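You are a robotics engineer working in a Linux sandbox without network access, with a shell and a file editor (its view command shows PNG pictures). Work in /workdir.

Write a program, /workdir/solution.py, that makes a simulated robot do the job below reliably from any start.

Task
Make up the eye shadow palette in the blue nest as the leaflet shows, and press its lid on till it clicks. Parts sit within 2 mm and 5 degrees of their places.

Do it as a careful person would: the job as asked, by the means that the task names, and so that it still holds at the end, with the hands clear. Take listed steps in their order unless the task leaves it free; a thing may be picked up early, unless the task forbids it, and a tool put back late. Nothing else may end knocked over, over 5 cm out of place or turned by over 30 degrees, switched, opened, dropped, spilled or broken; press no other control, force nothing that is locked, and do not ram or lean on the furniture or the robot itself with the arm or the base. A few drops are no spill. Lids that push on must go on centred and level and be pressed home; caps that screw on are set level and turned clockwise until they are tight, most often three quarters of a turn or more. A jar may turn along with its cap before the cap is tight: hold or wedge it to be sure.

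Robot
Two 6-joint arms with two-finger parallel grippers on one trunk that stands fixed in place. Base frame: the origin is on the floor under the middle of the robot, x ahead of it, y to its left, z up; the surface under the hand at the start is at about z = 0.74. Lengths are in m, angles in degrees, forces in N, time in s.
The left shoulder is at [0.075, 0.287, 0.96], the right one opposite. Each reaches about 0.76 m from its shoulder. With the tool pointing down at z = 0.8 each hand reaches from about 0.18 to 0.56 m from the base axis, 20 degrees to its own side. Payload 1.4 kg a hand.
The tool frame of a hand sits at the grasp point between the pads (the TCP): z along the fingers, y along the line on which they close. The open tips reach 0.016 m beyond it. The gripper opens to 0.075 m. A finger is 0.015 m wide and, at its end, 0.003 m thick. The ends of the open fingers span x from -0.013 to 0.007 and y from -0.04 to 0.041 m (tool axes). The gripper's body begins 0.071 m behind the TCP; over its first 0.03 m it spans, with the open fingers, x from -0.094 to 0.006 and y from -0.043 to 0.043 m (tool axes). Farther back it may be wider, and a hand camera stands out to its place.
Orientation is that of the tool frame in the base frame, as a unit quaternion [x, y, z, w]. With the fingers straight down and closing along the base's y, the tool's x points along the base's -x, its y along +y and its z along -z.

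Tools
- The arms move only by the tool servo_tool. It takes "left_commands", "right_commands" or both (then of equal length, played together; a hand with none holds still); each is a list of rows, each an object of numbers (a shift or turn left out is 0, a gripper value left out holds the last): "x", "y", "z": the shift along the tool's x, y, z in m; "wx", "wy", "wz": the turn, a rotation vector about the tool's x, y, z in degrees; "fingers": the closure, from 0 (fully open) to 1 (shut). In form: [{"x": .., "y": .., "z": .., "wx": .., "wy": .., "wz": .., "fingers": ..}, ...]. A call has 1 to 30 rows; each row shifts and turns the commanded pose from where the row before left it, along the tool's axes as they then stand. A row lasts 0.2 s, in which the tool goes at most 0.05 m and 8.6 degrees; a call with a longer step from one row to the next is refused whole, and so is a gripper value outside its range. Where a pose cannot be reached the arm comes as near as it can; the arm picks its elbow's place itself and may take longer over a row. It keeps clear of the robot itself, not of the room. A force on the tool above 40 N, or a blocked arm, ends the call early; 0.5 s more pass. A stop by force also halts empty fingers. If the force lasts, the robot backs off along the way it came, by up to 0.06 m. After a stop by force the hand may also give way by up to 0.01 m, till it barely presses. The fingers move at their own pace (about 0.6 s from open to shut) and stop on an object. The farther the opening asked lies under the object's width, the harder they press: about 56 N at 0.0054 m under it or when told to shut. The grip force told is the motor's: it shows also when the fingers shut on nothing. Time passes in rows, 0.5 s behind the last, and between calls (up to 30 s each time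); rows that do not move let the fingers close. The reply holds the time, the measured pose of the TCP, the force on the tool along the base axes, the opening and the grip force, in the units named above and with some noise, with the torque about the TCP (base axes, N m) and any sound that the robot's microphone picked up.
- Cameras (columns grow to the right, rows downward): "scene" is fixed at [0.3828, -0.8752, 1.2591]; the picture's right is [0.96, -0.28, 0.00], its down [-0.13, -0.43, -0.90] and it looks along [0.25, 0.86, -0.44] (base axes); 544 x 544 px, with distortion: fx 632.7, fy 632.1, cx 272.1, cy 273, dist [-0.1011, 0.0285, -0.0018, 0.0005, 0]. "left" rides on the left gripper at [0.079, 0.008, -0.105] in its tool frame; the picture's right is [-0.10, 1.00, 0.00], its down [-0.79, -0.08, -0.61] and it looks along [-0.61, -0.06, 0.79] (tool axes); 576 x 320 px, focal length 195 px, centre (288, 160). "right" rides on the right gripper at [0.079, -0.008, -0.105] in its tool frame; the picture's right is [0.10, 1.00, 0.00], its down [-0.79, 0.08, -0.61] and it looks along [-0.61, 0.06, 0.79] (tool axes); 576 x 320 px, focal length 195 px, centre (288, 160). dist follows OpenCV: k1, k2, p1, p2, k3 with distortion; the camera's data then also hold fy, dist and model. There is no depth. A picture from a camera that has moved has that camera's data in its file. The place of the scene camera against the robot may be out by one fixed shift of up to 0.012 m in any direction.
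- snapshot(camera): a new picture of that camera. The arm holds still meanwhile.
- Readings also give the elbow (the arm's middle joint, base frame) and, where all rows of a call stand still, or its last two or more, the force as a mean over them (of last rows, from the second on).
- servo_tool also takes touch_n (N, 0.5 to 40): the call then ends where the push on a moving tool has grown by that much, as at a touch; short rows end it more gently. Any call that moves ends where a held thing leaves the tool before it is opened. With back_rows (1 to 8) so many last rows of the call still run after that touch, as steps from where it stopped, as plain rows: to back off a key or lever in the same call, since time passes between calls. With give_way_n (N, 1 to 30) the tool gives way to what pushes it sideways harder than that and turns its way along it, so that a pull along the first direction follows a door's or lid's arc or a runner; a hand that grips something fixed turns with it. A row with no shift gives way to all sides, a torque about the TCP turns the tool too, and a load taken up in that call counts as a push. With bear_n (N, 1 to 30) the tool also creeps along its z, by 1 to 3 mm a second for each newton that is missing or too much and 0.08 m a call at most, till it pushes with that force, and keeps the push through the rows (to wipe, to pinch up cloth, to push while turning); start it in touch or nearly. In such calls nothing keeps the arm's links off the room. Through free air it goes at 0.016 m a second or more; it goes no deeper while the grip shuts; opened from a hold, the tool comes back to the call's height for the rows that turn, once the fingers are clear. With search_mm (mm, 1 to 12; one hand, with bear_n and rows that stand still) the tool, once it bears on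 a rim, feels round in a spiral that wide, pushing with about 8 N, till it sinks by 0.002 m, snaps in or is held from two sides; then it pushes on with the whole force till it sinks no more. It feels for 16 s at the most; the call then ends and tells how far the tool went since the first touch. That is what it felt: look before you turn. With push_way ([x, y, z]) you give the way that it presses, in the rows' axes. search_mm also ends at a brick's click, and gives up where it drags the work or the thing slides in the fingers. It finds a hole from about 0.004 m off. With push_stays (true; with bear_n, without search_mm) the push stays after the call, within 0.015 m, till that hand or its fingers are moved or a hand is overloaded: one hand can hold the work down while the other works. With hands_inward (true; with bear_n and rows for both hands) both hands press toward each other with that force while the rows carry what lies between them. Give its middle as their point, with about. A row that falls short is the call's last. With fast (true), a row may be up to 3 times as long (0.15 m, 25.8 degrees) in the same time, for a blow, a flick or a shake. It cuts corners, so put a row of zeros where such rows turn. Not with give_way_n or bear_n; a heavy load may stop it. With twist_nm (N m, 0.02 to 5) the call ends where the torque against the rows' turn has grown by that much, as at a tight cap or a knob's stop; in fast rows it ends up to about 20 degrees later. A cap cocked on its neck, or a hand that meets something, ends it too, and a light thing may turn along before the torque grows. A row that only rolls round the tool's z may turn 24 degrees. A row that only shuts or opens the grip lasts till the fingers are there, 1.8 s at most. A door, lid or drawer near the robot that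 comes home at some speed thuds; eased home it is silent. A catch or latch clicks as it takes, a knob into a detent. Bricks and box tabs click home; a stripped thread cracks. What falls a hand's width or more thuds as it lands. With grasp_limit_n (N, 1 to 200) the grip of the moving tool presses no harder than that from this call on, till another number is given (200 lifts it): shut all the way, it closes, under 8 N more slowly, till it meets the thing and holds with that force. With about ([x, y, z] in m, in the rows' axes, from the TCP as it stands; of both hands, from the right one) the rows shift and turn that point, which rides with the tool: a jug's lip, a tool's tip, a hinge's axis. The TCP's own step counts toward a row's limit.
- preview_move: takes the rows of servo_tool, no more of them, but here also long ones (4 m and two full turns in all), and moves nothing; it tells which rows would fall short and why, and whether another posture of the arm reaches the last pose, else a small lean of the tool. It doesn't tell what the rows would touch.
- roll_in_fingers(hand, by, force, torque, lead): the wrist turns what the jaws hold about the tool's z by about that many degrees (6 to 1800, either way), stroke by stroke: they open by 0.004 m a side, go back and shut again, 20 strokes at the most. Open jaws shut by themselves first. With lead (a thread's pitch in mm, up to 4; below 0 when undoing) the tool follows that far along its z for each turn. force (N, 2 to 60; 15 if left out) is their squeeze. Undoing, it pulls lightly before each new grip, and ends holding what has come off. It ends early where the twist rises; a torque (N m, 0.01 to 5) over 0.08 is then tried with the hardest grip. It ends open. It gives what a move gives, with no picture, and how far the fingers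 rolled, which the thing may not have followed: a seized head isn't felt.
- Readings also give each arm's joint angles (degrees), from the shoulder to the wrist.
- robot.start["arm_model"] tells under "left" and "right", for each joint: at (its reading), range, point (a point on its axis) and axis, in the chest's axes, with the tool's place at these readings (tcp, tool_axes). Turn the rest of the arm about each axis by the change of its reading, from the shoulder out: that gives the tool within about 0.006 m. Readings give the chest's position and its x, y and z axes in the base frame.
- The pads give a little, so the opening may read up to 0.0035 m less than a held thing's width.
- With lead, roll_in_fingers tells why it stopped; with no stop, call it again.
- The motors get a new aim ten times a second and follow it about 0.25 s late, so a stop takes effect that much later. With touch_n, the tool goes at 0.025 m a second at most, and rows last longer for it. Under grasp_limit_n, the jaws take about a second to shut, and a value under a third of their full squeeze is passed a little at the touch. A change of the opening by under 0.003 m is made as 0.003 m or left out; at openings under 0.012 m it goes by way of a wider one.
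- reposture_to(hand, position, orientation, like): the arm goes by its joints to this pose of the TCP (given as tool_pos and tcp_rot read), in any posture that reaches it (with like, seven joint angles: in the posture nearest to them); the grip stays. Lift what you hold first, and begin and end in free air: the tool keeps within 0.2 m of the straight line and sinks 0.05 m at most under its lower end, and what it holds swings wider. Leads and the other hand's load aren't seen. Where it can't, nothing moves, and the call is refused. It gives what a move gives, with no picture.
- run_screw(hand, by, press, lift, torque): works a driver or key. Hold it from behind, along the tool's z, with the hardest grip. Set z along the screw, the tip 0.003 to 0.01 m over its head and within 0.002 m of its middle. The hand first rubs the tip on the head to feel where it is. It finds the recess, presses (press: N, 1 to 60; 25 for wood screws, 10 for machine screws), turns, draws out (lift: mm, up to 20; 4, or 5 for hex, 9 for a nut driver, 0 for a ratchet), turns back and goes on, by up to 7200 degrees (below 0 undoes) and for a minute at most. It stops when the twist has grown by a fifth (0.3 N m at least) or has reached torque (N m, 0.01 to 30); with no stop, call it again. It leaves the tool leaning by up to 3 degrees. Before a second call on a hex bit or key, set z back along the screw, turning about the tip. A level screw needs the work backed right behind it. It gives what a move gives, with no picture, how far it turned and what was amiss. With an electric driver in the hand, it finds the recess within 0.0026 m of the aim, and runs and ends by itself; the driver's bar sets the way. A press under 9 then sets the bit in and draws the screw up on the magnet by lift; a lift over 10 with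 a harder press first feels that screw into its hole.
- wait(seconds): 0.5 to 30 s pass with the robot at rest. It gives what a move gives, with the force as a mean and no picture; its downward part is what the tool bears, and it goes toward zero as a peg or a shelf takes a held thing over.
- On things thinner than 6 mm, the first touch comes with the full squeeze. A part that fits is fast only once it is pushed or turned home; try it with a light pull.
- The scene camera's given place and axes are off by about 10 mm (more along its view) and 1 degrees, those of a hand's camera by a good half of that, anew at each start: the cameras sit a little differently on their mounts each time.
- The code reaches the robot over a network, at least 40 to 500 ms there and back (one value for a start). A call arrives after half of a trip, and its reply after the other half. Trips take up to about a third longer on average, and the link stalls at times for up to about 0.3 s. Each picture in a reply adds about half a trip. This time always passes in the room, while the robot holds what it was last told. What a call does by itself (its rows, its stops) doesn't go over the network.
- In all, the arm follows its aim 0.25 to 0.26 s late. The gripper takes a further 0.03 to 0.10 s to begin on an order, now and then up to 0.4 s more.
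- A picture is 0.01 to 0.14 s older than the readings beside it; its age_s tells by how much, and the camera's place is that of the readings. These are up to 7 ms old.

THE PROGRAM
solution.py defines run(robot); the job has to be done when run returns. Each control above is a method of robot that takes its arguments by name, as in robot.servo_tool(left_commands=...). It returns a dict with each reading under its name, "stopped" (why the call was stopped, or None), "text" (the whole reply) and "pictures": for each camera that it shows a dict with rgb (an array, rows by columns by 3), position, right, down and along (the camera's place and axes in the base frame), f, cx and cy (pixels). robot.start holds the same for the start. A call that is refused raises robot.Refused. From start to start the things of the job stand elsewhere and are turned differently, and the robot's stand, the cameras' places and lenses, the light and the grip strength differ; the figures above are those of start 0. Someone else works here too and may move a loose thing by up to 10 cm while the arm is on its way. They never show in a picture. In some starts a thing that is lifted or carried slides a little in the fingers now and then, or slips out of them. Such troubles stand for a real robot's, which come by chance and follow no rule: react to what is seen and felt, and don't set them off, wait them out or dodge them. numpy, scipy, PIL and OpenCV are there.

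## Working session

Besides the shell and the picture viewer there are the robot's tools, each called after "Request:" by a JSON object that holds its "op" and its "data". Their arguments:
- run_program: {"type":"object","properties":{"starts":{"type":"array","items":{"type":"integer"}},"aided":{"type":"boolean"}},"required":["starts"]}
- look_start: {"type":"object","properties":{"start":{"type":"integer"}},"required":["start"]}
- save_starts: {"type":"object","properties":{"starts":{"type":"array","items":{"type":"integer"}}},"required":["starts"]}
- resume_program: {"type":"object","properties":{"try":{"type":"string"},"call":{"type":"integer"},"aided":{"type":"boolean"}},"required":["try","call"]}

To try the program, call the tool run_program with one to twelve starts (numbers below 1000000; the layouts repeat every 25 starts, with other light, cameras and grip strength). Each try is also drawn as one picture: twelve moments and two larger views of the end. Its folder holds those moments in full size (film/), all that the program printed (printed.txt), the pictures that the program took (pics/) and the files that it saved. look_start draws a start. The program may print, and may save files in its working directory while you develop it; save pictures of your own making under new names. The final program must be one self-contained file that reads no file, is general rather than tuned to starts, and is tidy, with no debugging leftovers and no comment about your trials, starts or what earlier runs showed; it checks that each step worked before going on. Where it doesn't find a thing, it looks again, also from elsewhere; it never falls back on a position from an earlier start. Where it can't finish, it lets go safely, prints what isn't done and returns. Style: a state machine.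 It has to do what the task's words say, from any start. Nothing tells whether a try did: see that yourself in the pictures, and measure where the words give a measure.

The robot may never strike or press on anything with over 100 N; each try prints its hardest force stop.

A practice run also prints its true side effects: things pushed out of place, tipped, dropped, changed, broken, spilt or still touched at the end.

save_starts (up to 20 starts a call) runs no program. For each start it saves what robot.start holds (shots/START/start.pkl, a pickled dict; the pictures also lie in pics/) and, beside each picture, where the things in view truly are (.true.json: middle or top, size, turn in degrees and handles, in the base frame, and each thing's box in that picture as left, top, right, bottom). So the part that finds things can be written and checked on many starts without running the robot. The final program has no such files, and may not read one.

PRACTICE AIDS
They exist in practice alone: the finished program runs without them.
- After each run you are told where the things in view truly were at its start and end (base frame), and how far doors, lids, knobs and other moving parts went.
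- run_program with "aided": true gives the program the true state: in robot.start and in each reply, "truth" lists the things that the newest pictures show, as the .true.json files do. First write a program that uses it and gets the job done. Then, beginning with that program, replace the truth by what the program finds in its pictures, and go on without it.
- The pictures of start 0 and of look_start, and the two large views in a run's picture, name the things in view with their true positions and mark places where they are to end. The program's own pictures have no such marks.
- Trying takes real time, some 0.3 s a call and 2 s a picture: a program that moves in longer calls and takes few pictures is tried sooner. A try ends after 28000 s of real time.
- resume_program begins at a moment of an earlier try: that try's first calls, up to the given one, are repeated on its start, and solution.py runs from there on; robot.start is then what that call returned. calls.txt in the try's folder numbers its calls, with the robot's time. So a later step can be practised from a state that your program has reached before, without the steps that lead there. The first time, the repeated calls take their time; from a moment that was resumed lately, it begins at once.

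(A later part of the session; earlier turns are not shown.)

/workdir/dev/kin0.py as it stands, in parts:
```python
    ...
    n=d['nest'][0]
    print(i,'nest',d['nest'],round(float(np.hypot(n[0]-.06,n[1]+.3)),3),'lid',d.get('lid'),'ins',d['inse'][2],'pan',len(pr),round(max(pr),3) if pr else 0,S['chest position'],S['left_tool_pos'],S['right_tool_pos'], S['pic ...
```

```bash
mkdir -p /workdir/src; cd /workdir; cat > src/a_geometry.py <<'E'
import itertools

import cv2
import numpy as np
from scipy.spatial.transform import Rotation

# ---------------------------------------------------------------- poses (4 x 4; mm and degrees)


def pose(at=(0, 0, 0), turn=None):
    T = np.eye(4)
    T[:3, 3] = at
    if turn is not None:
        T[:3, :3] = turn
    return T


def shift(x=0.0, y=0.0, z=0.0):
    return pose((x, y, z))


def _turn(i, j, degrees):
    c, s = np.cos(np.radians(degrees)), np.sin(np.radians(degrees))
    T = np.eye(4)
    T[i, i], T[i, j], T[j, i], T[j, j] = c, -s, s, c
    return T


def rx(degrees):
    return _turn(1, 2, degrees)


def ry(degrees):
    return _turn(2, 0, degrees)


def rz(degrees):
    return _turn(0, 1, degrees)


def inv(T):
    return pose(-T[:3, :3].T @ T[:3, 3], T[:3, :3].T)


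def carry(T, points):
    return np.asarray(points, float) @ T[:3, :3].T + T[:3, 3]


def from_vector(v):
    """Pose of a shift v[:3] and a rotation vector v[3:]."""
    return pose(v[:3], Rotation.from_rotvec(np.radians(v[3:])).as_matrix())


def to_vector(T):
    return np.r_[T[:3, 3], np.degrees(Rotation.from_matrix(T[:3, :3]).as_rotvec())]


def gap(A, B):
    """Where B lies in A's frame, as a vector."""
    return to_vector(inv(A) @ B)


def yaw_of(T):
    return np.degrees(np.arctan2(T[1, 0], T[0, 0]))


def tilt_of(T):
    return np.degrees(np.arccos(np.clip(T[2, 2], -1, 1)))


def flat(x, y, z, yaw):
    return shift(x, y, z) @ rz(yaw)


def levelled(T):
    return flat(*T[:3, 3], yaw_of(T))


def wrap(degrees, period=360.0):
    return (degrees + period / 2) % period - period / 2


def norm(v):
    return float(np.linalg.norm(v))


def spread(*sigmas):
    return np.diag(np.square(np.asarray(sigmas, float)))


def transfer(T):
    """Maps a small motion of a frame to that of the frame at T within it."""
    R, (x, y, z) = T[:3, :3], np.radians(T[:3, 3])
    A = np.zeros((6, 6))
    A[:3, :3] = A[3:, 3:] = R.T
    A[:3, 3:] = -R.T @ np.array([[0, -z, y], [z, 0, -x], [-y, x, 0]])
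    return A


def moved_spread(cov, T):
    A = transfer(T)
    return A @ cov @ A.T


def rectangle(w, h, x=0.0, y=0.0, z=0.0):
    return np.array([[x - w / 2, y - h / 2, z], [x + w / 2, y - h / 2, z],
                     [x + w / 2, y + h / 2, z], [x - w / 2, y + h / 2, z]])


def block(w, h, depth, x=0.0, y=0.0, z=0.0):
    return np.vstack([rectangle(w, h, x, y, z), rectangle(w, h, x, y, z - depth)])

E
cat > src/c_fit.py <<'E'
# ---------------------------------------------------------------- fitting edge models to pictures


class View:
    """A picture with its lens, and a mask of what hides the things looked for."""

    def __init__(self, picture):
        self.rgb = np.asarray(picture["rgb"], np.float32)
        self.f = float(picture["f"])
        self.centre = np.array([picture["cx"], picture["cy"]], float) - 0.5
        self.hidden = np.zeros(self.rgb.shape[:2], np.uint8)

    def project(self, points):
        return points[..., :2] / np.maximum(points[..., 2:], 1.0) * self.f + self.centre

    def cover(self, shapes, margin=2, base=None):
        """The mask with convex shapes (corner points in the camera's frame) added."""
        mask = np.zeros_like(self.hidden)
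        for points in shapes:
            hull = cv2.convexHull(np.round(self.project(points) * 8).astype(np.int32))
            cv2.fillConvexPoly(mask, hull, 1, shift=3)
        if margin:
            mask = cv2.dilate(mask, cv2.getStructuringElement(cv2.MORPH_ELLIPSE, (2 * margin + 1,) * 2))
        return mask | (self.hidden if base is None else base)

    def shows(self, uv, mask, border=3):
        h, w = mask.shape
        inside = (uv[..., 0] > border) & (uv[..., 0] < w - 1 - border) & (uv[..., 1] > border) & (uv[..., 1] < h - 1 - border)
        u = np.clip(np.round(uv[..., 0]).astype(int), 0, w - 1)
        v = np.clip(np.round(uv[..., 1]).astype(int), 0, h - 1)
        return inside & (mask[v, u] == 0)

    def colours(self, uv, method=cv2.INTER_LINEAR):
        grid = uv.reshape(uv.shape[0], -1, 2).astype(np.float32)
        out = cv2.remap(self.rgb, grid[..., 0], grid[..., 1], method, borderMode=cv2.BORDER_REPLICATE)
        return out.reshape(uv.shape[:-1] + (3,))


class Trace:
    """Points along a model's edges at one pose, with the steps in colour found across them.

    An edge is (start, end, weights): weights . colour rises by about 1 or more from its right
    side to its left side, as seen from the camera.
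    """

    STEP = 0.5

    def __init__(self, view, model, T, mask):
        edges = model(inv(T)[:3, 3])
        a, b, weights = (np.array([e[i] for e in edges], float) for i in range(3))
        length = np.linalg.norm(view.project(carry(T, b)) - view.project(carry(T, a)), axis=1)
        length = np.clip(length, 1.0, 600.0)
        count = np.clip((length - 3) / 2.5, length > 3.5, 60).astype(int)
        edge = np.repeat(np.arange(len(edges)), count)
        rank = np.arange(len(edge)) - np.repeat(np.cumsum(count) - count, count)
        trim = np.minimum(1.5 / length[edge], 0.5)
        share = trim + (1 - 2 * trim) * (rank + 0.5) / count[edge]
        X = a[edge] + share[:, None] * (b - a)[edge]
        P = carry(T, X)
        uv = view.project(P)
        along = view.project(carry(T, X + 1e-3 * (b - a)[edge])) - uv
        keep = view.shows(uv, mask) & (P[:, 2] > 20)
        self.view, self.mask = view, mask
        self.edge, self.weights, X, P, self.uv, along = (v[keep] for v in (edge, weights[edge], X, P, uv, along))
        self.along = along / np.linalg.norm(along, axis=1, keepdims=True)
        self.normal = np.c_[self.along[:, 1], -self.along[:, 0]]
        slope = np.c_[self.normal, -(self.normal * P[:, :2]).sum(1) / P[:, 2]] * (view.f / P[:, 2:])
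        slope = slope @ T[:3, :3]
        self.jacobian = np.c_[slope, np.radians(np.cross(X, slope))]

    def steps(self, reach):
        """Offsets across the edges, and the height of the step that peaks at each (else 0)."""
        s = np.arange(-reach - 1.25, reach + 1.3, self.STEP)
        line = self.uv[:, None] + s[None, :, None] * self.normal[:, None]
        band = line[:, :, None] + np.array([-1.0, 0.0, 1.0])[:, None] * self.along[:, None, None]
        level = np.einsum("nstc,nc->ns", self.view.colours(band, cv2.INTER_CUBIC), self.weights) / 3
        rise = level[:, 3:] - level[:, :-3]
        before, here, after = rise[:, :-2], rise[:, 1:-1], rise[:, 2:]
        offset = (s[3:] + s[:-3])[1:-1] / 2
        peak = (here >= before) & (here > after) & (here > 0.35)
        peak &= self.view.shows(self.uv[:, None] + offset[None, :, None] * self.normal[:, None], self.mask, 1)
        fine = 0.5 * (before - after) / np.minimum(before - 2 * here + after, -1e-6)
        return offset + self.STEP * np.clip(fine, -1, 1), np.where(peak, here, 0.0)

    def nearest(self, reach):
        offset, height = self.steps(reach)
        best = (np.sqrt(height) * np.exp(-0.5 * (offset / reach) ** 2)).argmax(1)
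        rows = np.arange(len(best))
        return offset[rows, best], np.minimum(height[rows, best], 1.0)

    def likeliest(self, cov, rng):
        """The change of pose, within the spread cov, that brings most points onto steps."""
        sigma = np.sqrt(np.einsum("ni,ij,nj->n", self.jacobian, cov, self.jacobian))
        reach = float(np.ceil(np.clip(3 * np.percentile(sigma, 85), 3, 36)))
        rows = np.arange(len(sigma))[::max(1, len(sigma) // 220)]
        height = np.minimum(self.steps(reach)[1][rows], 1.0).astype(np.float32)
        J, information = self.jacobian[rows], np.linalg.inv(cov)
        root = np.linalg.cholesky(cov)
        pool = np.zeros((1, 6))
        scatter, blur = root * 1.2, max(1.0, reach / 7)
        for _ in range(6):
            near = height.copy()
            for k in range(1, int(2.5 * blur / self.STEP) + 1):
                fade = np.exp(-0.5 * (k * self.STEP / blur) ** 2)
                np.maximum(near[:, k:], fade * height[:, :-k], out=near[:, k:])
                np.maximum(near[:, :-k], fade * height[:, k:], out=near[:, :-k])
            near -= near.mean(1, keepdims=True)
            near[:, 0] = near[:, -1] = 0
            trials = np.vstack([pool, pool[rng.integers(len(pool), size=1500)] + rng.normal(size=(1500, 6)) @ scatter.T])
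            cell = np.clip(np.round((trials @ J.T + reach) / self.STEP).astype(int), 0, near.shape[1] - 1)
            score = near[np.arange(len(rows)), cell].mean(1) - 0.006 * np.einsum("ni,ij,nj->n", trials, information, trials)
            pool = trials[np.argsort(-score)[:40]]
            blur = max(0.8, blur * 0.7)
            scatter = np.linalg.cholesky(np.linalg.inv(information / 0.5 + J.T @ J / len(J) / (0.5 * blur ** 2)))
        return pool[0]


class Fit:
    """A fitted pose in the camera's frame: T, its spread, and the share of the edge points that agree."""

    def __init__(self, T, cov=None, share=0.0, count=0):
        self.T, self.cov, self.share, self.count = T, cov, share, count

    def good(self, share=0.6, count=20):
        return self.share >= share and self.count >= count


def fit(view, model, guess, cov, mask=None, search=True):
    """Refines the pose guess (camera frame; spread cov in the model's frame) against the picture."""
    mask = view.hidden if mask is None else mask
    information, T = np.linalg.inv(cov), guess
    rng = np.random.default_rng(0)
    for scale in (1.0, 0.1) if search else ():
        trace = Trace(view, model, T, mask)
        if len(trace.uv) < 6:
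            return Fit(guess, cov)
        T = T @ from_vector(trace.likeliest(cov * scale, rng))
    for reach, softness in ((2.5, 1.0), (2.0, 0.6), (1.5, 0.45), (1.5, 0.4)):
        trace = Trace(view, model, T, mask)
        if len(trace.uv) < 6:
            return Fit(guess, cov)
        offset, height = trace.nearest(reach)
        J, change, drift = trace.jacobian, np.zeros(6), gap(guess, T)
        per_edge = np.bincount(trace.edge)[trace.edge]
        trust = height / (0.3 ** 2 + per_edge * 0.12 ** 2)
        for _ in range(5):
            weight = trust / (1 + ((offset - J @ change) / softness) ** 2) ** 2
            H = information + (J.T * weight) @ J
            change = np.linalg.solve(H, J.T @ (weight * offset) - information @ drift)
        T = T @ from_vector(change)
    agree = (np.abs(offset - J @ change) < 0.8) & (height > 0.5)
    return Fit(T, np.linalg.inv(H), float(agree.mean()), int(agree.sum()))

E
cat > dev/dbg.py <<'E'
import sys,os,pickle,json,glob,time
import numpy as np, cv2
from PIL import Image
np.set_printoptions(precision=2,suppress=True,linewidth=170)
for _f in sorted(glob.glob('/workdir/src/*.py')): exec(compile(open(_f).read(),_f,'exec'),globals())
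def load(path):
    d=json.load(open(path[:-4]+'.json'));d['rgb']=np.array(Image.open(path).convert('RGB'));return d
def campose(d):
    R=np.array([d['right'],d['down'],d['along']]).T;u,_,v=np.linalg.svd(R);return pose(np.array(d['position'])*1e3,u@v)
def draw(view,items,sc=3,box=None,gamma=.7):
    "items: (model,T,mask)"
    im=cv2.resize((255*(view.rgb/255)**gamma).astype('u1'),None,fx=sc,fy=sc,interpolation=cv2.INTER_CUBIC)
    for model,T,mask in items:
        tr=Trace(view,model,T,view.hidden if mask is None else mask)
        if not len(tr.uv): continue
        o,h=tr.nearest(1.5)
        for p,a,b in zip(tr.uv,o,h):
            cv2.circle(im,tuple(int(round(v*16)) for v in (p+.5)*sc-.5),16,(0,255,0) if abs(a)<.8 and b>.5 else (255,0,0),-1,cv2.LINE_AA,4)
    if box is not None: x,y,w,h=box;im=im[y*sc:(y+h)*sc,x*sc:(x+w)*sc]
    return im
def sheet(ims,cols,out='/tmp/a.png'):
    w=max(i.shape[1] for i in ims);h=max(i.shape[0] for i in ims);W=np.zeros((h*((len(ims)+cols-1)//cols),w*cols,3),'u1')
    for k,i in enumerate(ims): W[(k//cols)*h:(k//cols)*h+i.shape[0],(k%cols)*w:(k%cols)*w+i.shape[1]]=i
    Image.fromarray(W).save(out)
E
cat > dev/finger_ba.py <<'E'
from dbg import *
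from scipy.optimize import least_squares
MOUNT=pose((79.4,-7.9,-104.7))@rz(84.39)@rx(-37.74)
LUM=np.ones(3)/3
O=np.array([(4.4,2.2,15.3),(4.4,3.9,5),(4.4,6.4,-7),(4.4,8.2,-13.5),(4.4,15,-29),(4.4,22,-47)])
I=np.array([(3,0,16),(-6.5,0,16),(-11,0,12),(-18,0,2),(-32,.3,-13),(-44,1,-24)])
def edges(O,I,w):
    E=[]
    for s in(1,-1):
        o=O*[1,s,1]+[0,s*w/2,0];i=I*[1,s,1]+[0,s*w/2,0]
        for k in range(len(o)-1): E.append((o[k],o[k+1],s*LUM/25))
        for k in range(len(i)-1): E.append((i[k],i[k+1],-s*LUM/25*(w>19 or s>0)*(w>3)))
    return E
cams=[]
def mk(d,h):
    d=dict(d)
    if h=='left': d['rgb']=d['rgb'][:,::-1]
    return View(d)
for s in range(30):
    S=pickle.load(open(f'/workdir/shots/{s}/start.pkl','rb'))
    for h in('left','right'): cams.append([(mk(S['pictures'][h],h),75.)])
for s in(2,4):
    L=pickle.load(open(f'/workdir/runs/006_start{s}/log.pkl','rb'))
    for hand in('left','right'):
        cams.append([(mk(o['pictures'][h],h),75*(1-f)) for f,(t,h,a,b,o) in zip((0,.25,.5,.72,.9,1),[l for l in L if l[0]=='finger' and l[1]==hand])])
cov=moved_spread(spread(4,4,7,.7,.7,.7),inv(MOUNT))
Ts=[]
for c in cams:
    f=fit(c[0][0],lambda e:edges(O,I,75),inv(MOUNT),cov);Ts.append(f.T)
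dw={}
for it in range(4):
    obs=[]
    for ci,c in enumerate(cams):
        for vi,(v,w) in enumerate(c):
            tr=Trace(v,lambda e:edges(O,I,w+dw.get((ci,vi),0)),Ts[ci],v.hidden);o,h=tr.nearest(2.);k=h>.8
            obs.append((ci,vi,w,tr.edge[k],(tr.uv+o[:,None]*tr.normal)[k],v))
    ex=[(o[0],o[1]) for o in obs if o[1]>0];n=len(cams)
    def unpack(x):
        return O+x[:18].reshape(6,3),I+x[18:36].reshape(6,3),[T@from_vector(x[36+6*i:42+6*i]) for i,T in enumerate(Ts)],dict(zip(ex,x[36+6*n:]))
    def res1(ob,O_,I_,T,d):
        ci,vi,w,e,p,v=ob;E=edges(O_,I_,w+d);a=v.project(carry(T,[q[0] for q in E]))[e];b=v.project(carry(T,[q[1] for q in E]))[e]
        t=b-a;t/=np.linalg.norm(t,axis=1,keepdims=True);return ((p-a)*np.c_[t[:,1],-t[:,0]]).sum(1)
    x=np.r_[np.zeros(36+6*n),[dw.get(k,0) for k in ex]]
    for g in range(3):
        O_,I_,T_,d_=unpack(x);H=np.zeros((len(x),)*2);b=np.zeros(len(x));allr=[]
        for ob in obs:
            ci=ob[0];d=d_.get(ob[:2],0);r=res1(ob,O_,I_,T_[ci],d);idx=list(range(36))+list(range(36+6*ci,42+6*ci));J=[]
            for k in range(36):
                e=np.zeros(36);e[k]=1e-3;J.append((res1(ob,O_+e[:18].reshape(6,3),I_+e[18:].reshape(6,3),T_[ci],d)-r)/1e-3)
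            for k in range(6): J.append((res1(ob,O_,I_,Ts[ci]@from_vector(x[36+6*ci:42+6*ci]+np.eye(6)[k]*1e-3),d)-r)/1e-3)
            if ob[1]>0: idx.append(36+6*n+ex.index(ob[:2]));J.append((res1(ob,O_,I_,T_[ci],d+1e-3)-r)/1e-3)
            J=np.array(J).T;w=1/(1+(r/.3)**2)/.5**2;H[np.ix_(idx,idx)]+=(J.T*w)@J;b[idx]-=J.T@(w*r);allr.append(r)
        P=np.linalg.inv(cov)
        for ci in range(n):
            k=slice(36+6*ci,42+6*ci);H[k,k]+=P;b[k]-=P@gap(inv(MOUNT),T_[ci])
        pw=np.r_[np.tile([1,1,100],6),np.tile([100,1,1],6),np.zeros(6*n),np.ones(len(ex))*4].astype(float);pw[19]=pw[22]=1e4
        H+=np.diag(pw);b-=pw*x;x=x+np.linalg.solve(H,b)
    O,I,Ts,dw=unpack(x);print(it,np.median(np.abs(np.concatenate(allr))))
print(O.round(2).tolist(),I.round(2).tolist(),{k:round(v,2) for k,v in dw.items()},sep='\n')
D=np.array([gap(MOUNT,inv(T)) for T in Ts]);print(D.mean(0),D.std(0),np.abs(D).max(0));print(D[:8])
sheet([draw(cams[i][j][0],[(lambda e:edges(O,I,cams[i][j][1]),Ts[i],None)],3,(150,125,280,140)) for i,j in((0,0),(1,0),(62,3),(63,5))],2)
E
cd dev; time python3 finger_ba.py
```

```text
0 0.061375359754859284
1 0.0526013699223626
2 0.05291144880429319
3 0.05143929617823195
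[[4.9, 2.27, 15.3], [5.04, 4.07, 5.0], [4.84, 6.32, -7.08], [5.38, 7.22, -13.26], [5.26, 13.98, -29.0], [5.28, 21.54, -47.0]]
[[3.0, -0.0, 15.28], [-6.4, 0.0, 15.09], [-10.96, -0.05, 9.34], [-18.0, -0.1, 1.35], [-31.99, 0.84, -14.11], [-43.96, 1.62, -27.54]]
{(60, 1): np.float64(-0.22), (60, 2): np.float64(0.68), (60, 3): np.float64(0.34), (60, 4): np.float64(0.98), (60, 5): np.float64(-1.63), (61, 1): np.float64(-0.14), (61, 2): np.float64(0.71), (61, 3): np.float64(0.36), (61, 4): np.float64(0.96), (61, 5): np.float64(-1.62), (62, 1): np.float64(-0.06), (62, 2): np.float64(0.79), (62, 3): np.float64(0.41), (62, 4): np.float64(1.04), (62, 5): np.float64(-1.56), (63, 1): np.float64(-0.13), (63, 2): np.float64(0.71), (63, 3): np.float64(0.32), (63, 4): np.float64(0.95), (63, 5): np.float64(-1.63)}
[ 0.59  1.47  1.58 -0.1   0.05 -0.04] [3.32 3.62 6.76 0.36 0.31 0.33] [ 8.5   8.01 16.16  0.87  0.6   0.93]
[[-2.8  -1.51  9.31  0.02  0.29  0.1 ]
 [-3.48 -0.52 -9.77  0.08  0.42  0.22]
 [ 6.65 -4.   -4.34 -0.05  0.33  0.23]
 [ 2.1   7.7  -7.68 -0.33  0.38 -0.19]
 [ 2.88  5.62 10.39 -0.44  0.31 -0.41]
 [ 0.73  1.12 -1.13 -0.18 -0.36 -0.22]
 [-1.74  3.76 -1.37 -0.15 -0.21  0.93]
 [-2.31 -5.34  8.21 -0.62  0.29 -0.52]]
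real	0m9.280s
user	0m10.669s
sys	0m0.601s
```

View /tmp/a.png

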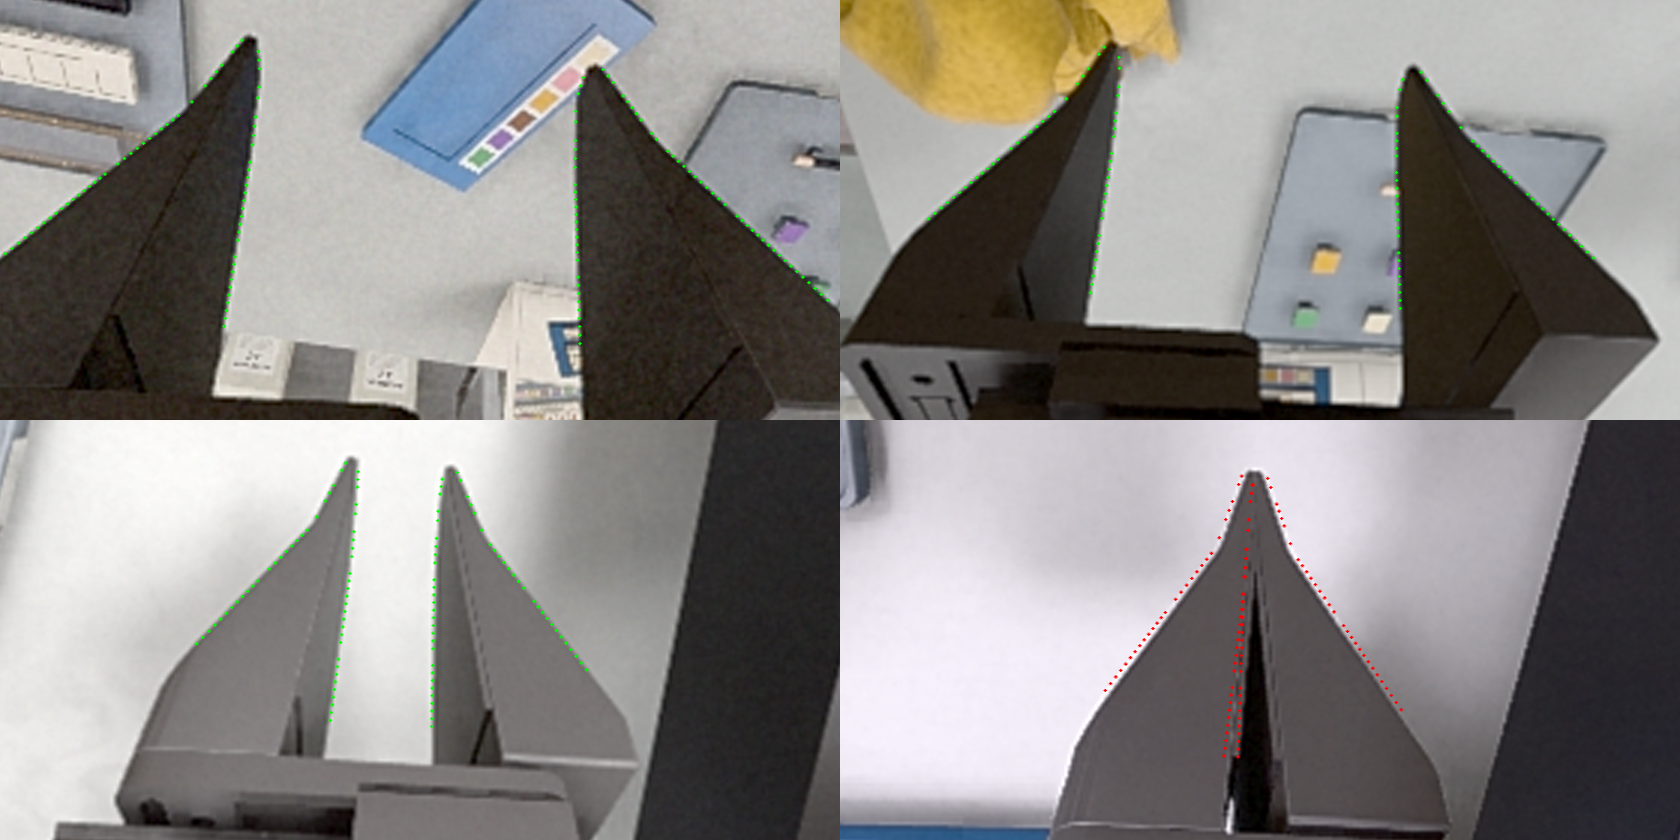

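```bash
cd /workdir; cat > src/d_models.py <<'E'
# ---------------------------------------------------------------- what the things look like
# Every thing's frame sits in the middle of its top, with x along its length and z up.

BRIGHT = np.ones(3) / 3
BLUISH = np.array([-1.0, 0.0, 1.0])
SHADES = {"cream": (232, 212, 170), "pink": (222, 132, 150), "gold": (214, 156, 42),
          "brown": (116, 70, 50), "purple": (112, 62, 152), "green": (74, 152, 86)}
PITCH = 26.0
G = dict(pw=171.6, ph=57.6, py=8.0, lw=163.0, lh=22.0, ly=-39.0, sw=21.0, sh=16.0, nd=16.0, nw=220., nh=110., pd=4.)


def outline(corners, weights):
    """Edges round a polygon whose corners run anticlockwise; weights rise toward its inside."""
    return [(corners[k - 1], corners[k], weights) for k in range(len(corners))]


def faces_eye(a, b, eye):
    return (b[1] - a[1]) * (eye[0] - a[0]) - (b[0] - a[0]) * (eye[1] - a[1]) > 0


def solid(top, foot, eye, far=None, near=None, base=None):
    """Edges of a block: top edges with no side below them in view, the others, and their feet."""
    edges = []
    for k in range(4):
        a, b = top[k - 1], top[k]
        if not faces_eye(a, b, eye):
            edges.append((a, b, far))
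        else:
            edges += [(a, b, near), (foot[k - 1], foot[k], base)]
    return [e for e in edges if e[2] is not None]


def hollow(rim, eye, wall, brink=None):
    """Edges of a recess: where its wall is in view, and where it drops out of view."""
    edges = [(a, b, brink if faces_eye(a, b, eye) else wall) for a, b, _ in outline(rim, None)]
    return [e for e in edges if e[2] is not None]


def nest_model(eye, pocket=True):
    edges = solid(rectangle(G['nw'], G['nh']), rectangle(G['nw'], G['nh'], z=-G['nd']), eye, BLUISH / 30, BRIGHT / 14, BLUISH / 20)
    edges += outline(rectangle(G['lw'], G['lh'], y=G['ly']), np.array([0.6, 0.4, 0.0]) / 40)
    for k, shade in enumerate(SHADES.values()):
        step = np.array(shade) - 235.0
        edges += outline(rectangle(G['sw'], G['sh'], (k - 2.5) * PITCH, G['ly']), 4 * step / (step @ step))
    if pocket:
        edges += hollow(rectangle(G['pw'], G['ph'], y=G['py']), eye, -BRIGHT / 14)
    return edges


FINGER_BACK = np.array([(4.9, 2.27, 15.3), (5.04, 4.07, 5.0), (4.84, 6.32, -7.08), (5.38, 7.22, -13.26), (5.26, 13.98, -29.0), (5.28, 21.54, -47.0)])
FINGER_FACE = np.array([(3.0, 0.0, 15.28), (-6.4, 0.0, 15.09), (-10.96, -0.05, 9.34), (-18.0, -0.1, 1.35), (-31.99, 0.84, -14.11), (-43.96, 1.62, -27.54)])
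MOUNTS = {"left": shift(79.4, 7.9, -104.7) @ rz(95.61) @ rx(-37.74),
          "right": shift(79.4, -7.9, -104.7) @ rz(84.39) @ rx(-37.74)}


def fingers_model(opening):
    edges = []
    for side in (1, -1):
        back, face = (p * (1, side, 1) + (0, side * opening / 2, 0) for p in (FINGER_BACK, FINGER_FACE))
        edges += [(a, b, side * BRIGHT / 25) for a, b in zip(back, back[1:])]
        edges += [(a, b, -side * BRIGHT / 25) for a, b in zip(face, face[1:])]
    return lambda eye: edges


def gripper_shapes(opening):
    """Convex pieces of the fingers and the gripper's body, in the tool's frame."""
    tip = [(5, 0, 16), (5, 2.3, 16), (-6.5, 0, 16), (5, 7.2, -13), (5, 0, -13), (-31, 0, -13)]
    root = [(5, 7.2, -13), (5, 0, -13), (-31, 0, -13), (5.5, 23, -49), (5.5, 27, -62), (5, 0, -62), (-70, 2, -58)]
    shapes = [np.array(piece) * (1, side, 1) + (0, side * opening / 2, 0) for side in (1, -1) for piece in (tip, root)]
    return shapes + [block(100, opening + 56, 40, x=-44, z=-54)]

E
cat > dev/geo_ba.py <<'E'
from dbg import *
def geo_ba(obs,keys,prior=.5,f_free=False):
    "obs: list of [view,model,T,mask]; refine G[keys] jointly with all poses"
    for it in range(3):
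        n=len(keys)+f_free;H=np.eye(n)/prior**2*.01;b=np.zeros(n);allr=[]
        for ob in obs:
            v,model,T,mask=ob;ob[2]=T=fit(v,model,T,spread(9,9,9,4,4,4),mask,False).T
            tr=Trace(v,model,T,v.hidden if mask is None else mask);o,h=tr.nearest(1.5);p=tr.uv+o[:,None]*tr.normal;eye=inv(T)[:3,3]
            def res():
                E=model(eye);a=v.project(carry(T,[q[0] for q in E]))[tr.edge];c=v.project(carry(T,[q[1] for q in E]))[tr.edge]
                t=c-a;t/=np.linalg.norm(t,axis=1,keepdims=True);return ((p-a)*np.c_[t[:,1],-t[:,0]]).sum(1)
            r=res();Jg=[]
            for k in keys:
                G[k]+=1e-3;Jg.append((r-res())/1e-3 if len(model(eye))==len(model(eye)) else 0*r);G[k]-=1e-3
            if f_free: v.f+=1e-3;Jg.append((r-res())/1e-3);v.f-=1e-3
            Jg=np.array(Jg).T;J=tr.jacobian;w=h/(1+(r/.5)**2)**2/(.3**2+np.bincount(tr.edge)[tr.edge]*.12**2)
            A=(J.T*w)@J+np.eye(6)*.01;B=(J.T*w)@Jg;H+=(Jg.T*w)@Jg-B.T@np.linalg.solve(A,B);b+=Jg.T@(w*r)-B.T@np.linalg.solve(A,J.T@(w*r));allr.append(r[h>.5])
        x=np.linalg.solve(H,b)
        for k,d in zip(keys,x): G[k]+=d
        if f_free:
            for ob in obs: ob[0].f+=x[-1]
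    print({k:(round(float(G[k]),2),round(float(s),2)) for k,s in zip(keys,np.sqrt(np.diag(np.linalg.inv(H))))},'f',obs[0][0].f,'med',np.median(np.abs(np.concatenate(allr))))
def mount_of(pic,h,w=75.):
    f=fit(View(pic),fingers_model(w),inv(MOUNTS[h]),moved_spread(spread(4,4,7,.4,.4,.4),inv(MOUNTS[h])));return inv(f.T)
def masked(pic,M,w):
    v=View(pic);v.hidden=v.cover([carry(inv(M),s) for s in gripper_shapes(w)]);return v
E
cat > dev/nest1.py <<'E'
from geo_ba import *
out=[];obs=[];ims=[]
for s in(2,4):
    L=pickle.load(open(f'/workdir/runs/006_start{s}/log.pkl','rb'));M={}
    for tag,h,cp,cR,o in L:
        if 'pictures' not in o or h not in o['pictures']: continue
        d=o['pictures'][h]
        if tag=='finger':
            if h not in M: M[h]=mount_of(d,h)
            continue
        t=[t for t in o['truth'] if t['name']=='palette nest'][0];N=flat(t['centre'][0]*1e3,t['centre'][1]*1e3,756,t['yaw'])
        tool=campose(d)@inv(MOUNTS[h]);v=masked(d,M[h],75);g=inv(tool@M[h])@N
        t0=time.time();f=fit(v,nest_model,g,moved_spread(spread(6,6,6,3,3,3),M[h]@g))
        print(s,h[0],tag,round(f.share,2),f.count,round(time.time()-t0,2),to_vector(N@inv(f.T)@inv(M[h]))[:3]-tool[:3,3],to_vector(N@inv(f.T)@inv(M[h])@inv(tool))[3:]) if tag=='nest' and (s==2 or f.share<.7) else 0
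        out.append((s,h,tag,tool,N,M[h],f.share));obs.append([v,nest_model,f.T,None])
        if len(ims)<4 and len(out)%7==1: ims.append(draw(v,[(nest_model,f.T,None)],2,(60,0,456,260)))
sheet(ims,2)
good=[o for o,u in zip(obs,out) if u[2]=='nest' and u[-1]>.7]
geo_ba(good,['pw','ph','py','lw','lh','ly','sw','sh','nd','nh'],f_free=True)
for o in obs: o[0].f=194.7
geo_ba(good,['pw','ph','py','lw','lh','ly','sw','sh','nd','nh'])
pickle.dump([u+(fit(*o[:3],spread(9,9,9,4,4,4),None,False).T,) for u,o in zip(out,obs)],open('/tmp/nestfits.pkl','wb'))
E
cd dev; time python3 nest1.py | tr -s ' '
```

```text
2 l nest 0.96 516 0.08 [ 0.81 11.67 -5.91] [ 2.38 1.16 -2.69]
2 l nest 0.96 394 0.11 [ 2.73 13.74 -5.17] [ 2.51 1.17 -2.52]
2 l nest 0.96 452 0.07 [-1.87 7.84 -2.87] [ 1.84 1.51 -2.83]
2 l nest 0.97 431 0.09 [-0.35 6.76 -0.07] [ 1.5 1.7 -2.58]
2 l nest 1.0 367 0.09 [-0.38 9.92 -2.84] [ 1.98 1.71 -2.52]
2 l nest 0.97 415 0.1 [-0.47 4.84 -1.1 ] [ 0.93 1.65 -2.81]
2 l nest 1.0 257 0.06 [ 0.83 11.13 -5.96] [ 2.65 2.09 -2.59]
2 l nest 0.95 316 0.07 [ 3.27 13.5 -4.26] [ 2.42 2.29 -2.74]
2 l nest 0.97 564 0.08 [-1.36 9.49 -4.78] [ 2.25 1.74 -2.86]
2 l nest 1.0 420 0.09 [ 6.15 11.09 -4.67] [ 2. 1.27 -2.47]
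2 l nest 1.0 418 0.09 [ 5.61 12.23 -2.81] [ 2.18 1.71 -2.48]
2 l nest 1.0 425 0.09 [ 7.03 13.27 -4.26] [ 2.45 1.47 -2.43]
2 r nest 0.94 289 0.08 [-4.29 5.29 1.47] [1.79 0.32 1.2 ]
2 r nest 0.93 496 0.08 [-7.09 4.54 -0.79] [ 1.22 -0.05 1.2 ]
2 r nest 0.95 499 0.07 [-6.67 3.6 0.73] [ 1.36 -0.93 1.77]
2 r nest 0.97 386 0.09 [-0.17 -0.01 -0.24] [ 1.05 -1.54 1.79]
2 r nest 0.99 410 0.09 [ 0.65 3.15 -1.98] [ 1.72 -1.05 1.54]
2 r nest 0.92 544 0.08 [-7.6 5.4 0.64] [ 1.4 -0.72 1.77]
2 r nest 1.0 558 0.08 [ 0.35 5.33 -0.91] [ 2.3 -0.09 1.4 ]
2 r nest 1.0 350 0.08 [-5.54 1.38 0.73] [ 0.48 -0.93 2.16]
2 r nest 0.99 509 0.08 [ 0.31 2.87 -2.03] [ 1.52 -0.9 1.61]
2 r nest 0.96 427 0.09 [-6.95 2.56 -0.81] [ 0.46 -0.63 2.24]
2 r nest 1.0 544 0.09 [ 1.16 2.97 -1.09] [ 2. -1.02 1.57]
2 r nest 0.99 468 0.09 [-1.44 4.18 -0.99] [ 1.68 -1.26 1.95]
{'pw': (171.76, 0.04), 'ph': (57.79, 0.04), 'py': (7.89, 0.02), 'lw': (162.82, 0.05), 'lh': (21.46, 0.02), 'ly': (-38.7, 0.02), 'sw': (20.83, 0.01), 'sh': (15.86, 0.01), 'nd': (14.18, 0.22), 'nh': (109.82, 0.04)} f 194.42287030155006 med 0.09838231875549752
{'pw': (171.76, 0.04), 'ph': (57.81, 0.04), 'py': (7.91, 0.02), 'lw': (162.81, 0.05), 'lh': (21.45, 0.02), 'ly': (-38.67, 0.02), 'sw': (20.82, 0.01), 'sh': (15.85, 0.01), 'nd': (13.85, 0.21), 'nh': (109.87, 0.04)} f 194.7 med 0.09776431616307057
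real	0m10.471s
user	0m14.235s
sys	0m0.597s
```

View /tmp/a.png

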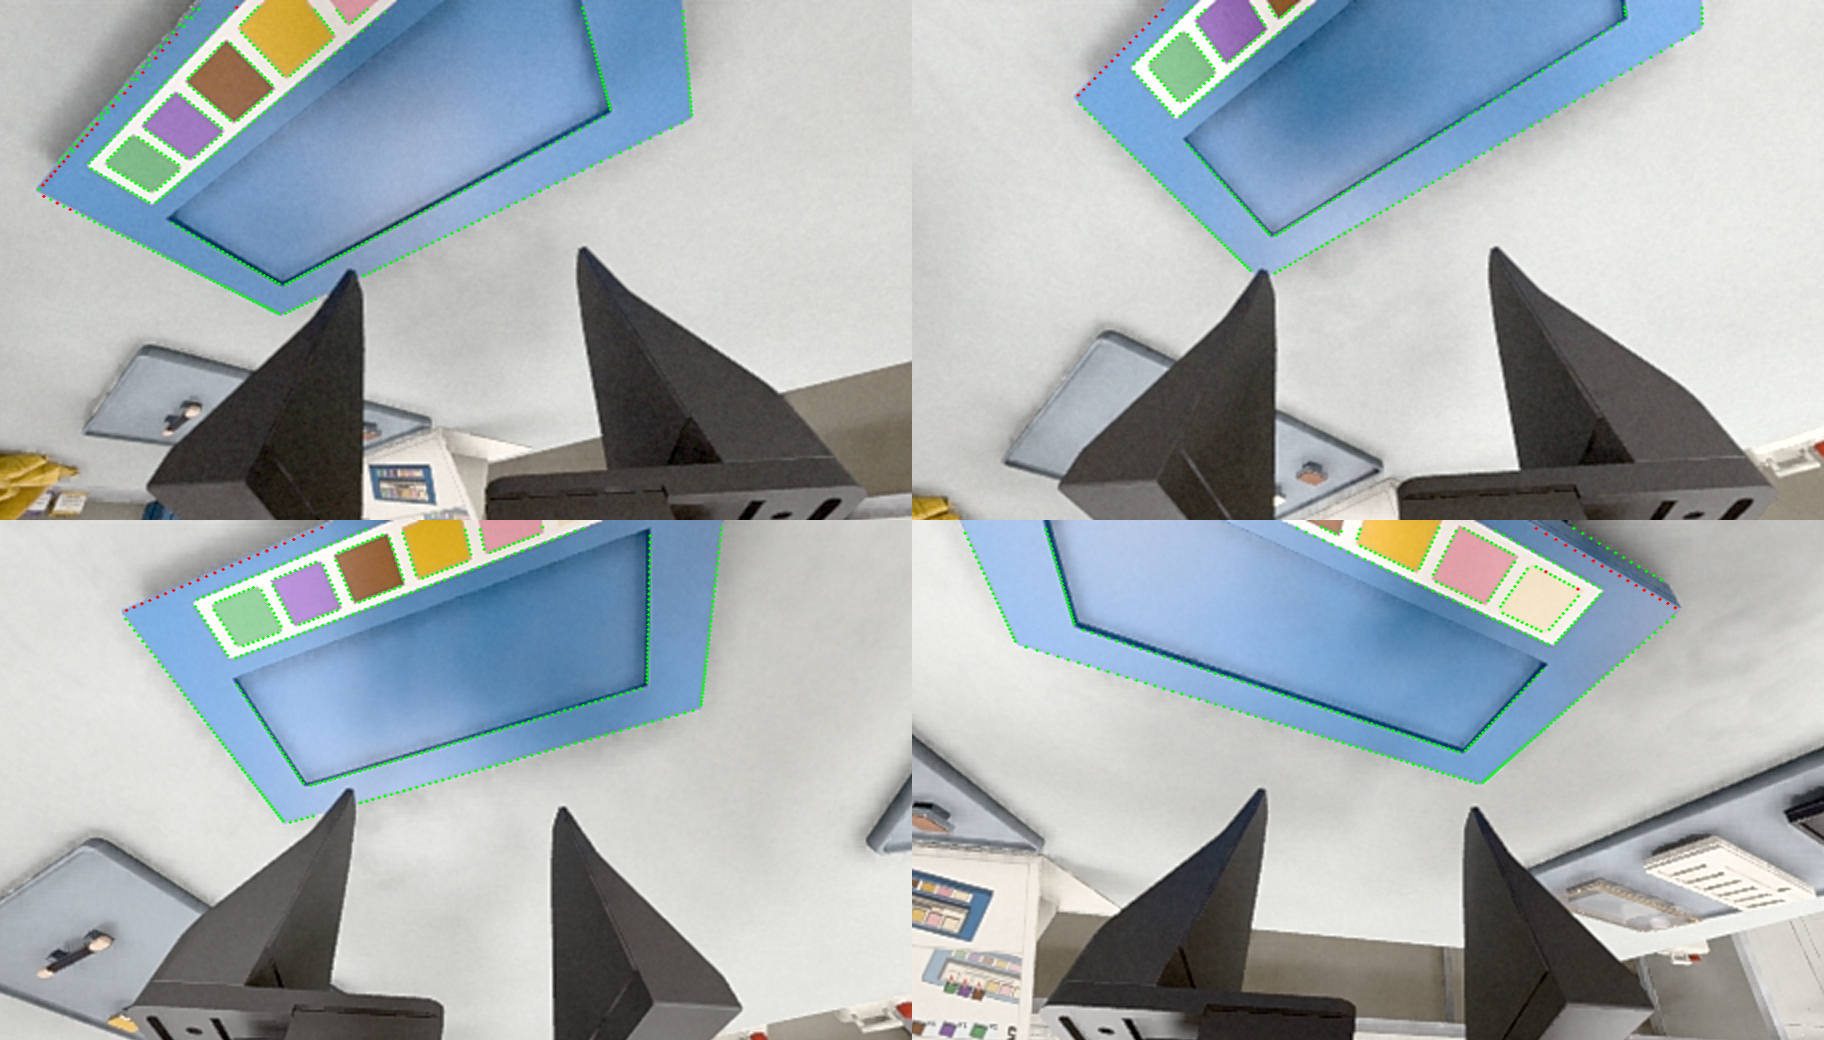

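```bash
cd /workdir; cat > src/b_arm_model.py <<'E'
# ---------------------------------------------------------------- the arms' kinematics

SIDE = {"left": 1, "right": -1}
DOWN = pose(turn=np.diag([-1.0, 1.0, -1.0]))
WRIST_TO_TCP = shift(44.0, 0, 166.3)
UPPER_ARM, FOREARM = 264.0, norm((245.0, 60.0))
FOREARM_BEND = np.degrees(np.arctan2(60.0, 245.0))
JOINT_LOW = np.array([-148.0, -88, 2, -88, -88, -118])
JOINT_HIGH = np.array([148.0, 118, 175, 88, 88, 118])


def shoulder(side):
    return np.array([60.0, 300.0 * SIDE[side], 960.0])


def joint_frames(side, q):
    base = pose(shoulder(side)) @ rz(q[0])
    upper = base @ shift(x=20) @ ry(q[1])
    fore = upper @ shift(z=UPPER_ARM) @ ry(q[2] - 90)
    pitch = fore @ shift(245, 0, 60) @ ry(q[3] - 90)
    sway = pitch @ shift(z=-74) @ rx(q[4])
    return base, upper, fore, pitch, sway, sway @ rz(q[5])


def forward(side, q):
    return joint_frames(side, q)[-1] @ DOWN @ WRIST_TO_TCP


def joints_for(side, T):
    """The joint angles for a tool pose, or None if it is too far away."""
    wrist = (T @ inv(WRIST_TO_TCP))[:3, 3] - shoulder(side)
    base = np.degrees(np.arctan2(wrist[1], wrist[0]))
    R = rz(-base) @ T @ DOWN
    pitch, sway, roll = np.degrees([np.arctan2(R[0, 2], R[2, 2]), np.arcsin(np.clip(-R[1, 2], -1, 1)),
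                                    np.arctan2(R[1, 0], R[1, 1])])
    x = np.hypot(*wrist[:2]) - 20 + 74 * np.sin(np.radians(pitch))
    z = wrist[2] + 74 * np.cos(np.radians(pitch))
    cosine = (x * x + z * z - UPPER_ARM ** 2 - FOREARM ** 2) / (2 * UPPER_ARM * FOREARM)
    if abs(cosine) > 1:
        return None
    bend = np.arccos(cosine)
    upper = np.degrees(np.arctan2(x, z) - np.arctan2(FOREARM * np.sin(bend), UPPER_ARM + FOREARM * cosine))
    elbow = np.degrees(bend) + FOREARM_BEND
    return np.array([base, upper, elbow, pitch + 180 - upper - elbow, sway, roll])


def jacobian(side, q):
    """The tool's motion in its own frame for one degree of each joint."""
    T = forward(side, q)
    return np.array([gap(T, forward(side, q + 0.01 * e)) * 100 for e in np.eye(6)]).T


def weight_on_joints(side, q):
    """Roughly how hard the arm's own weight turns each joint (N m)."""
    frames = joint_frames(side, q)
    masses = ((1, 1.2, (0, 0, 132)), (2, 0.9, (130, 0, 40)), (3, 0.45, (0, 0, -55)), (4, 0.35, (0, 0, -20)), (5, 0.6, (-5, 0, -85)))
    torque = np.zeros(6)
    for joint, axis in enumerate((2, 1, 1, 1, 0, 2)):
        F = frames[joint]
        for link, mass, at in masses:
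            if link >= joint:
                lever = carry(frames[link], at) - F[:3, 3]
                torque[joint] += 9.81e-3 * mass * (lever[0] * F[1, axis] - lever[1] * F[0, axis])
    return torque

E
cat > dev/err1.py <<'E'
from dbg import *
D=pickle.load(open('/tmp/nestfits.pkl','rb'));last=None
for s,h,tag,tool,N,M,sh,T in D:
    q=joints_for(h,tool);qt=joints_for(h,N@inv(T)@inv(M))
    if qt is None: continue
    if s==4 and tag=='nest': print(s,h[0],'q',q.round(0),'e',qt-q,'tau',weight_on_joints(h,q)[1:5],'dir',np.sign(q-last).astype(int) if last is not None else '')
    last=q
for j in(0,3,4,5):
    S=[d for d in D if d[2]=='step%d'%j]
    if S:
        print(j,np.array([joints_for(d[1],d[3])[j] for d in S]));print('  ',np.array([(joints_for(d[1],d[4]@inv(d[7])@inv(d[5]))-joints_for(d[1],d[3]))[j] for d in S]))
print(set(d[2] for d in D))
E
cd dev; python3 err1.py | tr -s ' '; ls ../runs/006_start0
```

```text
4 l q [-47. 54. 63. 40. -0. -1.] e [ 0.16 1.16 -1.12 1.4 2.28 -0.59] tau [11.17 5.12 0.56 0. ] dir [-1 -1 1 -1 -1 -1]
4 l q [-51. 64. 46. 52. -5. -15.] e [ 0.24 1.42 -1.82 1.78 2.43 -0.61] tau [11.85 5.1 0.45 0.04] dir [-1 1 -1 1 -1 -1]
4 l q [-45. 68. 33. 72. 7. 50.] e [-0.27 1.45 -1.93 1.76 2.28 -0.1 ] tau [11.79 4.8 0.15 -0.04] dir [ 1 1 -1 1 1 1]
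4 l q [-38. 71. 35. 76. -8. 79.] e [-0.42 2.15 -3.49 2.46 2.43 0. ] tau [11.71 4.6 -0.06 0.11] dir [ 1 1 1 1 -1 1]
4 l q [-47. 59. 54. 53. 10. 36.] e [ 0.05 1.33 -1.43 1.51 2.21 -0.3 ] tau [11.38 4.93 0.32 -0.08] dir [-1 -1 1 -1 1 -1]
4 l q [-52. 61. 48. 73. -19. -94.] e [ 0.5 2.13 -3.07 1.93 2.47 -0.59] tau [11.18 4.62 -0.03 0.15] dir [-1 1 -1 1 -1 -1]
4 l q [-56. 55. 58. 67. -7. -87.] e [ 0.49 1.85 -2.14 1.74 2.27 -0.68] tau [10.8 4.61 -0. 0.04] dir [-1 -1 1 -1 1 1]
4 l q [-44. 55. 63. 63. 4. 95.] e [-0.38 1.49 -1.88 1.57 2.23 -0.08] tau [10.66 4.54 -0.01 -0.01] dir [ 1 -1 1 -1 1 1]
4 l q [-50. 60. 48. 49. -9. -22.] e [ 0.22 1.75 -2.29 2.24 2.64 -0.55] tau [11.72 5.19 0.54 0.08] dir [-1 1 -1 -1 -1 -1]
4 l q [-44. 70. 33. 72. 4. 47.] e [-0.24 1.4 -1.8 1.62 2.2 -0.15] tau [11.82 4.75 0.09 -0.02] dir [ 1 1 -1 1 1 1]
4 l q [-49. 61. 47. 54. -17. -42.] e [ 0.34 1.52 -1.66 1.68 2.36 -0.61] tau [11.64 5.08 0.43 0.14] dir [-1 -1 1 -1 -1 -1]
4 l q [-46. 63. 48. 64. 10. 61.] e [-0.32 1.83 -2.6 2.2 2.3 -0.14] tau [11.46 4.78 0.14 -0.08] dir [1 1 1 1 1 1]
4 r q [28. 47. 76. 54. -0. -7.] e [ 0.61 2.17 -3.78 3.83 -2.36 5.24] tau [ 9.94 4.48 0.05 -0. ] dir [ 1 -1 1 -1 -1 -1]
4 r q [36. 47. 69. 60. 0. 10.] e [ 0.21 2.99 -4.82 4.55 -2.44 5.56] tau [10.14 4.65 0.08 0. ] dir [ 1 1 -1 1 1 1]
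4 r q [39. 34. 97. 41. 7. 44.] e [ 0.14 2.13 -3.01 3.72 -2.67 5.91] tau [ 8.56 4.31 0.17 -0.05] dir [ 1 -1 1 -1 1 1]
4 r q [ 30. 35. 94. 52. -23. -91.] e [ 0.79 1.84 -2.74 2.61 -2. 5.42] tau [ 8.53 4.27 -0. 0.2 ] dir [-1 1 -1 1 -1 -1]
4 r q [39. 54. 62. 72. -3. 18.] e [ 0.13 3.15 -5.27 4.43 -2.62 5.39] tau [10.41 4.34 -0.24 0.04] dir [ 1 1 -1 1 1 1]
4 r q [ 33. 32. 102. 40. -22. -74.] e [ 0.77 1.77 -2.53 2.87 -2.24 5.35] tau [8.21 4.18 0.14 0.19] dir [-1 -1 1 -1 -1 -1]
4 r q [37. 47. 76. 56. -0. 43.] e [ 0.03 2.32 -3.76 3.78 -2.57 5.6 ] tau [ 9.92 4.4 -0.01 0.02] dir [ 1 1 -1 1 1 1]
4 r q [ 27. 39. 82. 55. -8. -62.] e [ 1.03 2.36 -3.63 3.6 -2.32 5.07] tau [9.3 4.56 0.09 0.05] dir [-1 -1 1 -1 -1 -1]
4 r q [ 42. 34. 102. 38. 11. 55.] e [-0.16 2.04 -2.72 3.53 -2.85 5.99] tau [ 8.34 4.18 0.17 -0.08] dir [ 1 -1 1 -1 1 1]
4 r q [ 24. 36. 95. 48. -2. -75.] e [ 0.93 1.86 -3.18 3.35 -2.18 5. ] tau [ 8.6 4.2 0.02 -0. ] dir [-1 1 -1 1 -1 -1]
4 r q [ 27. 43. 79. 58. -0. -46.] e [ 0.69 2.25 -3.79 3.67 -2.38 5. ] tau [ 9.54 4.44 -0.01 -0.02] dir [ 1 1 -1 1 1 1]
4 r q [39. 58. 58. 72. -2. 17.] e [ 0.04 3.33 -5.69 4.72 -2.52 5.46] tau [10.7 4.33 -0.24 0.03] dir [ 1 1 -1 1 -1 1]
{'nest', 'step-1'}
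calls.txt
film
film.png
pics
printed.txt
solution.py
```

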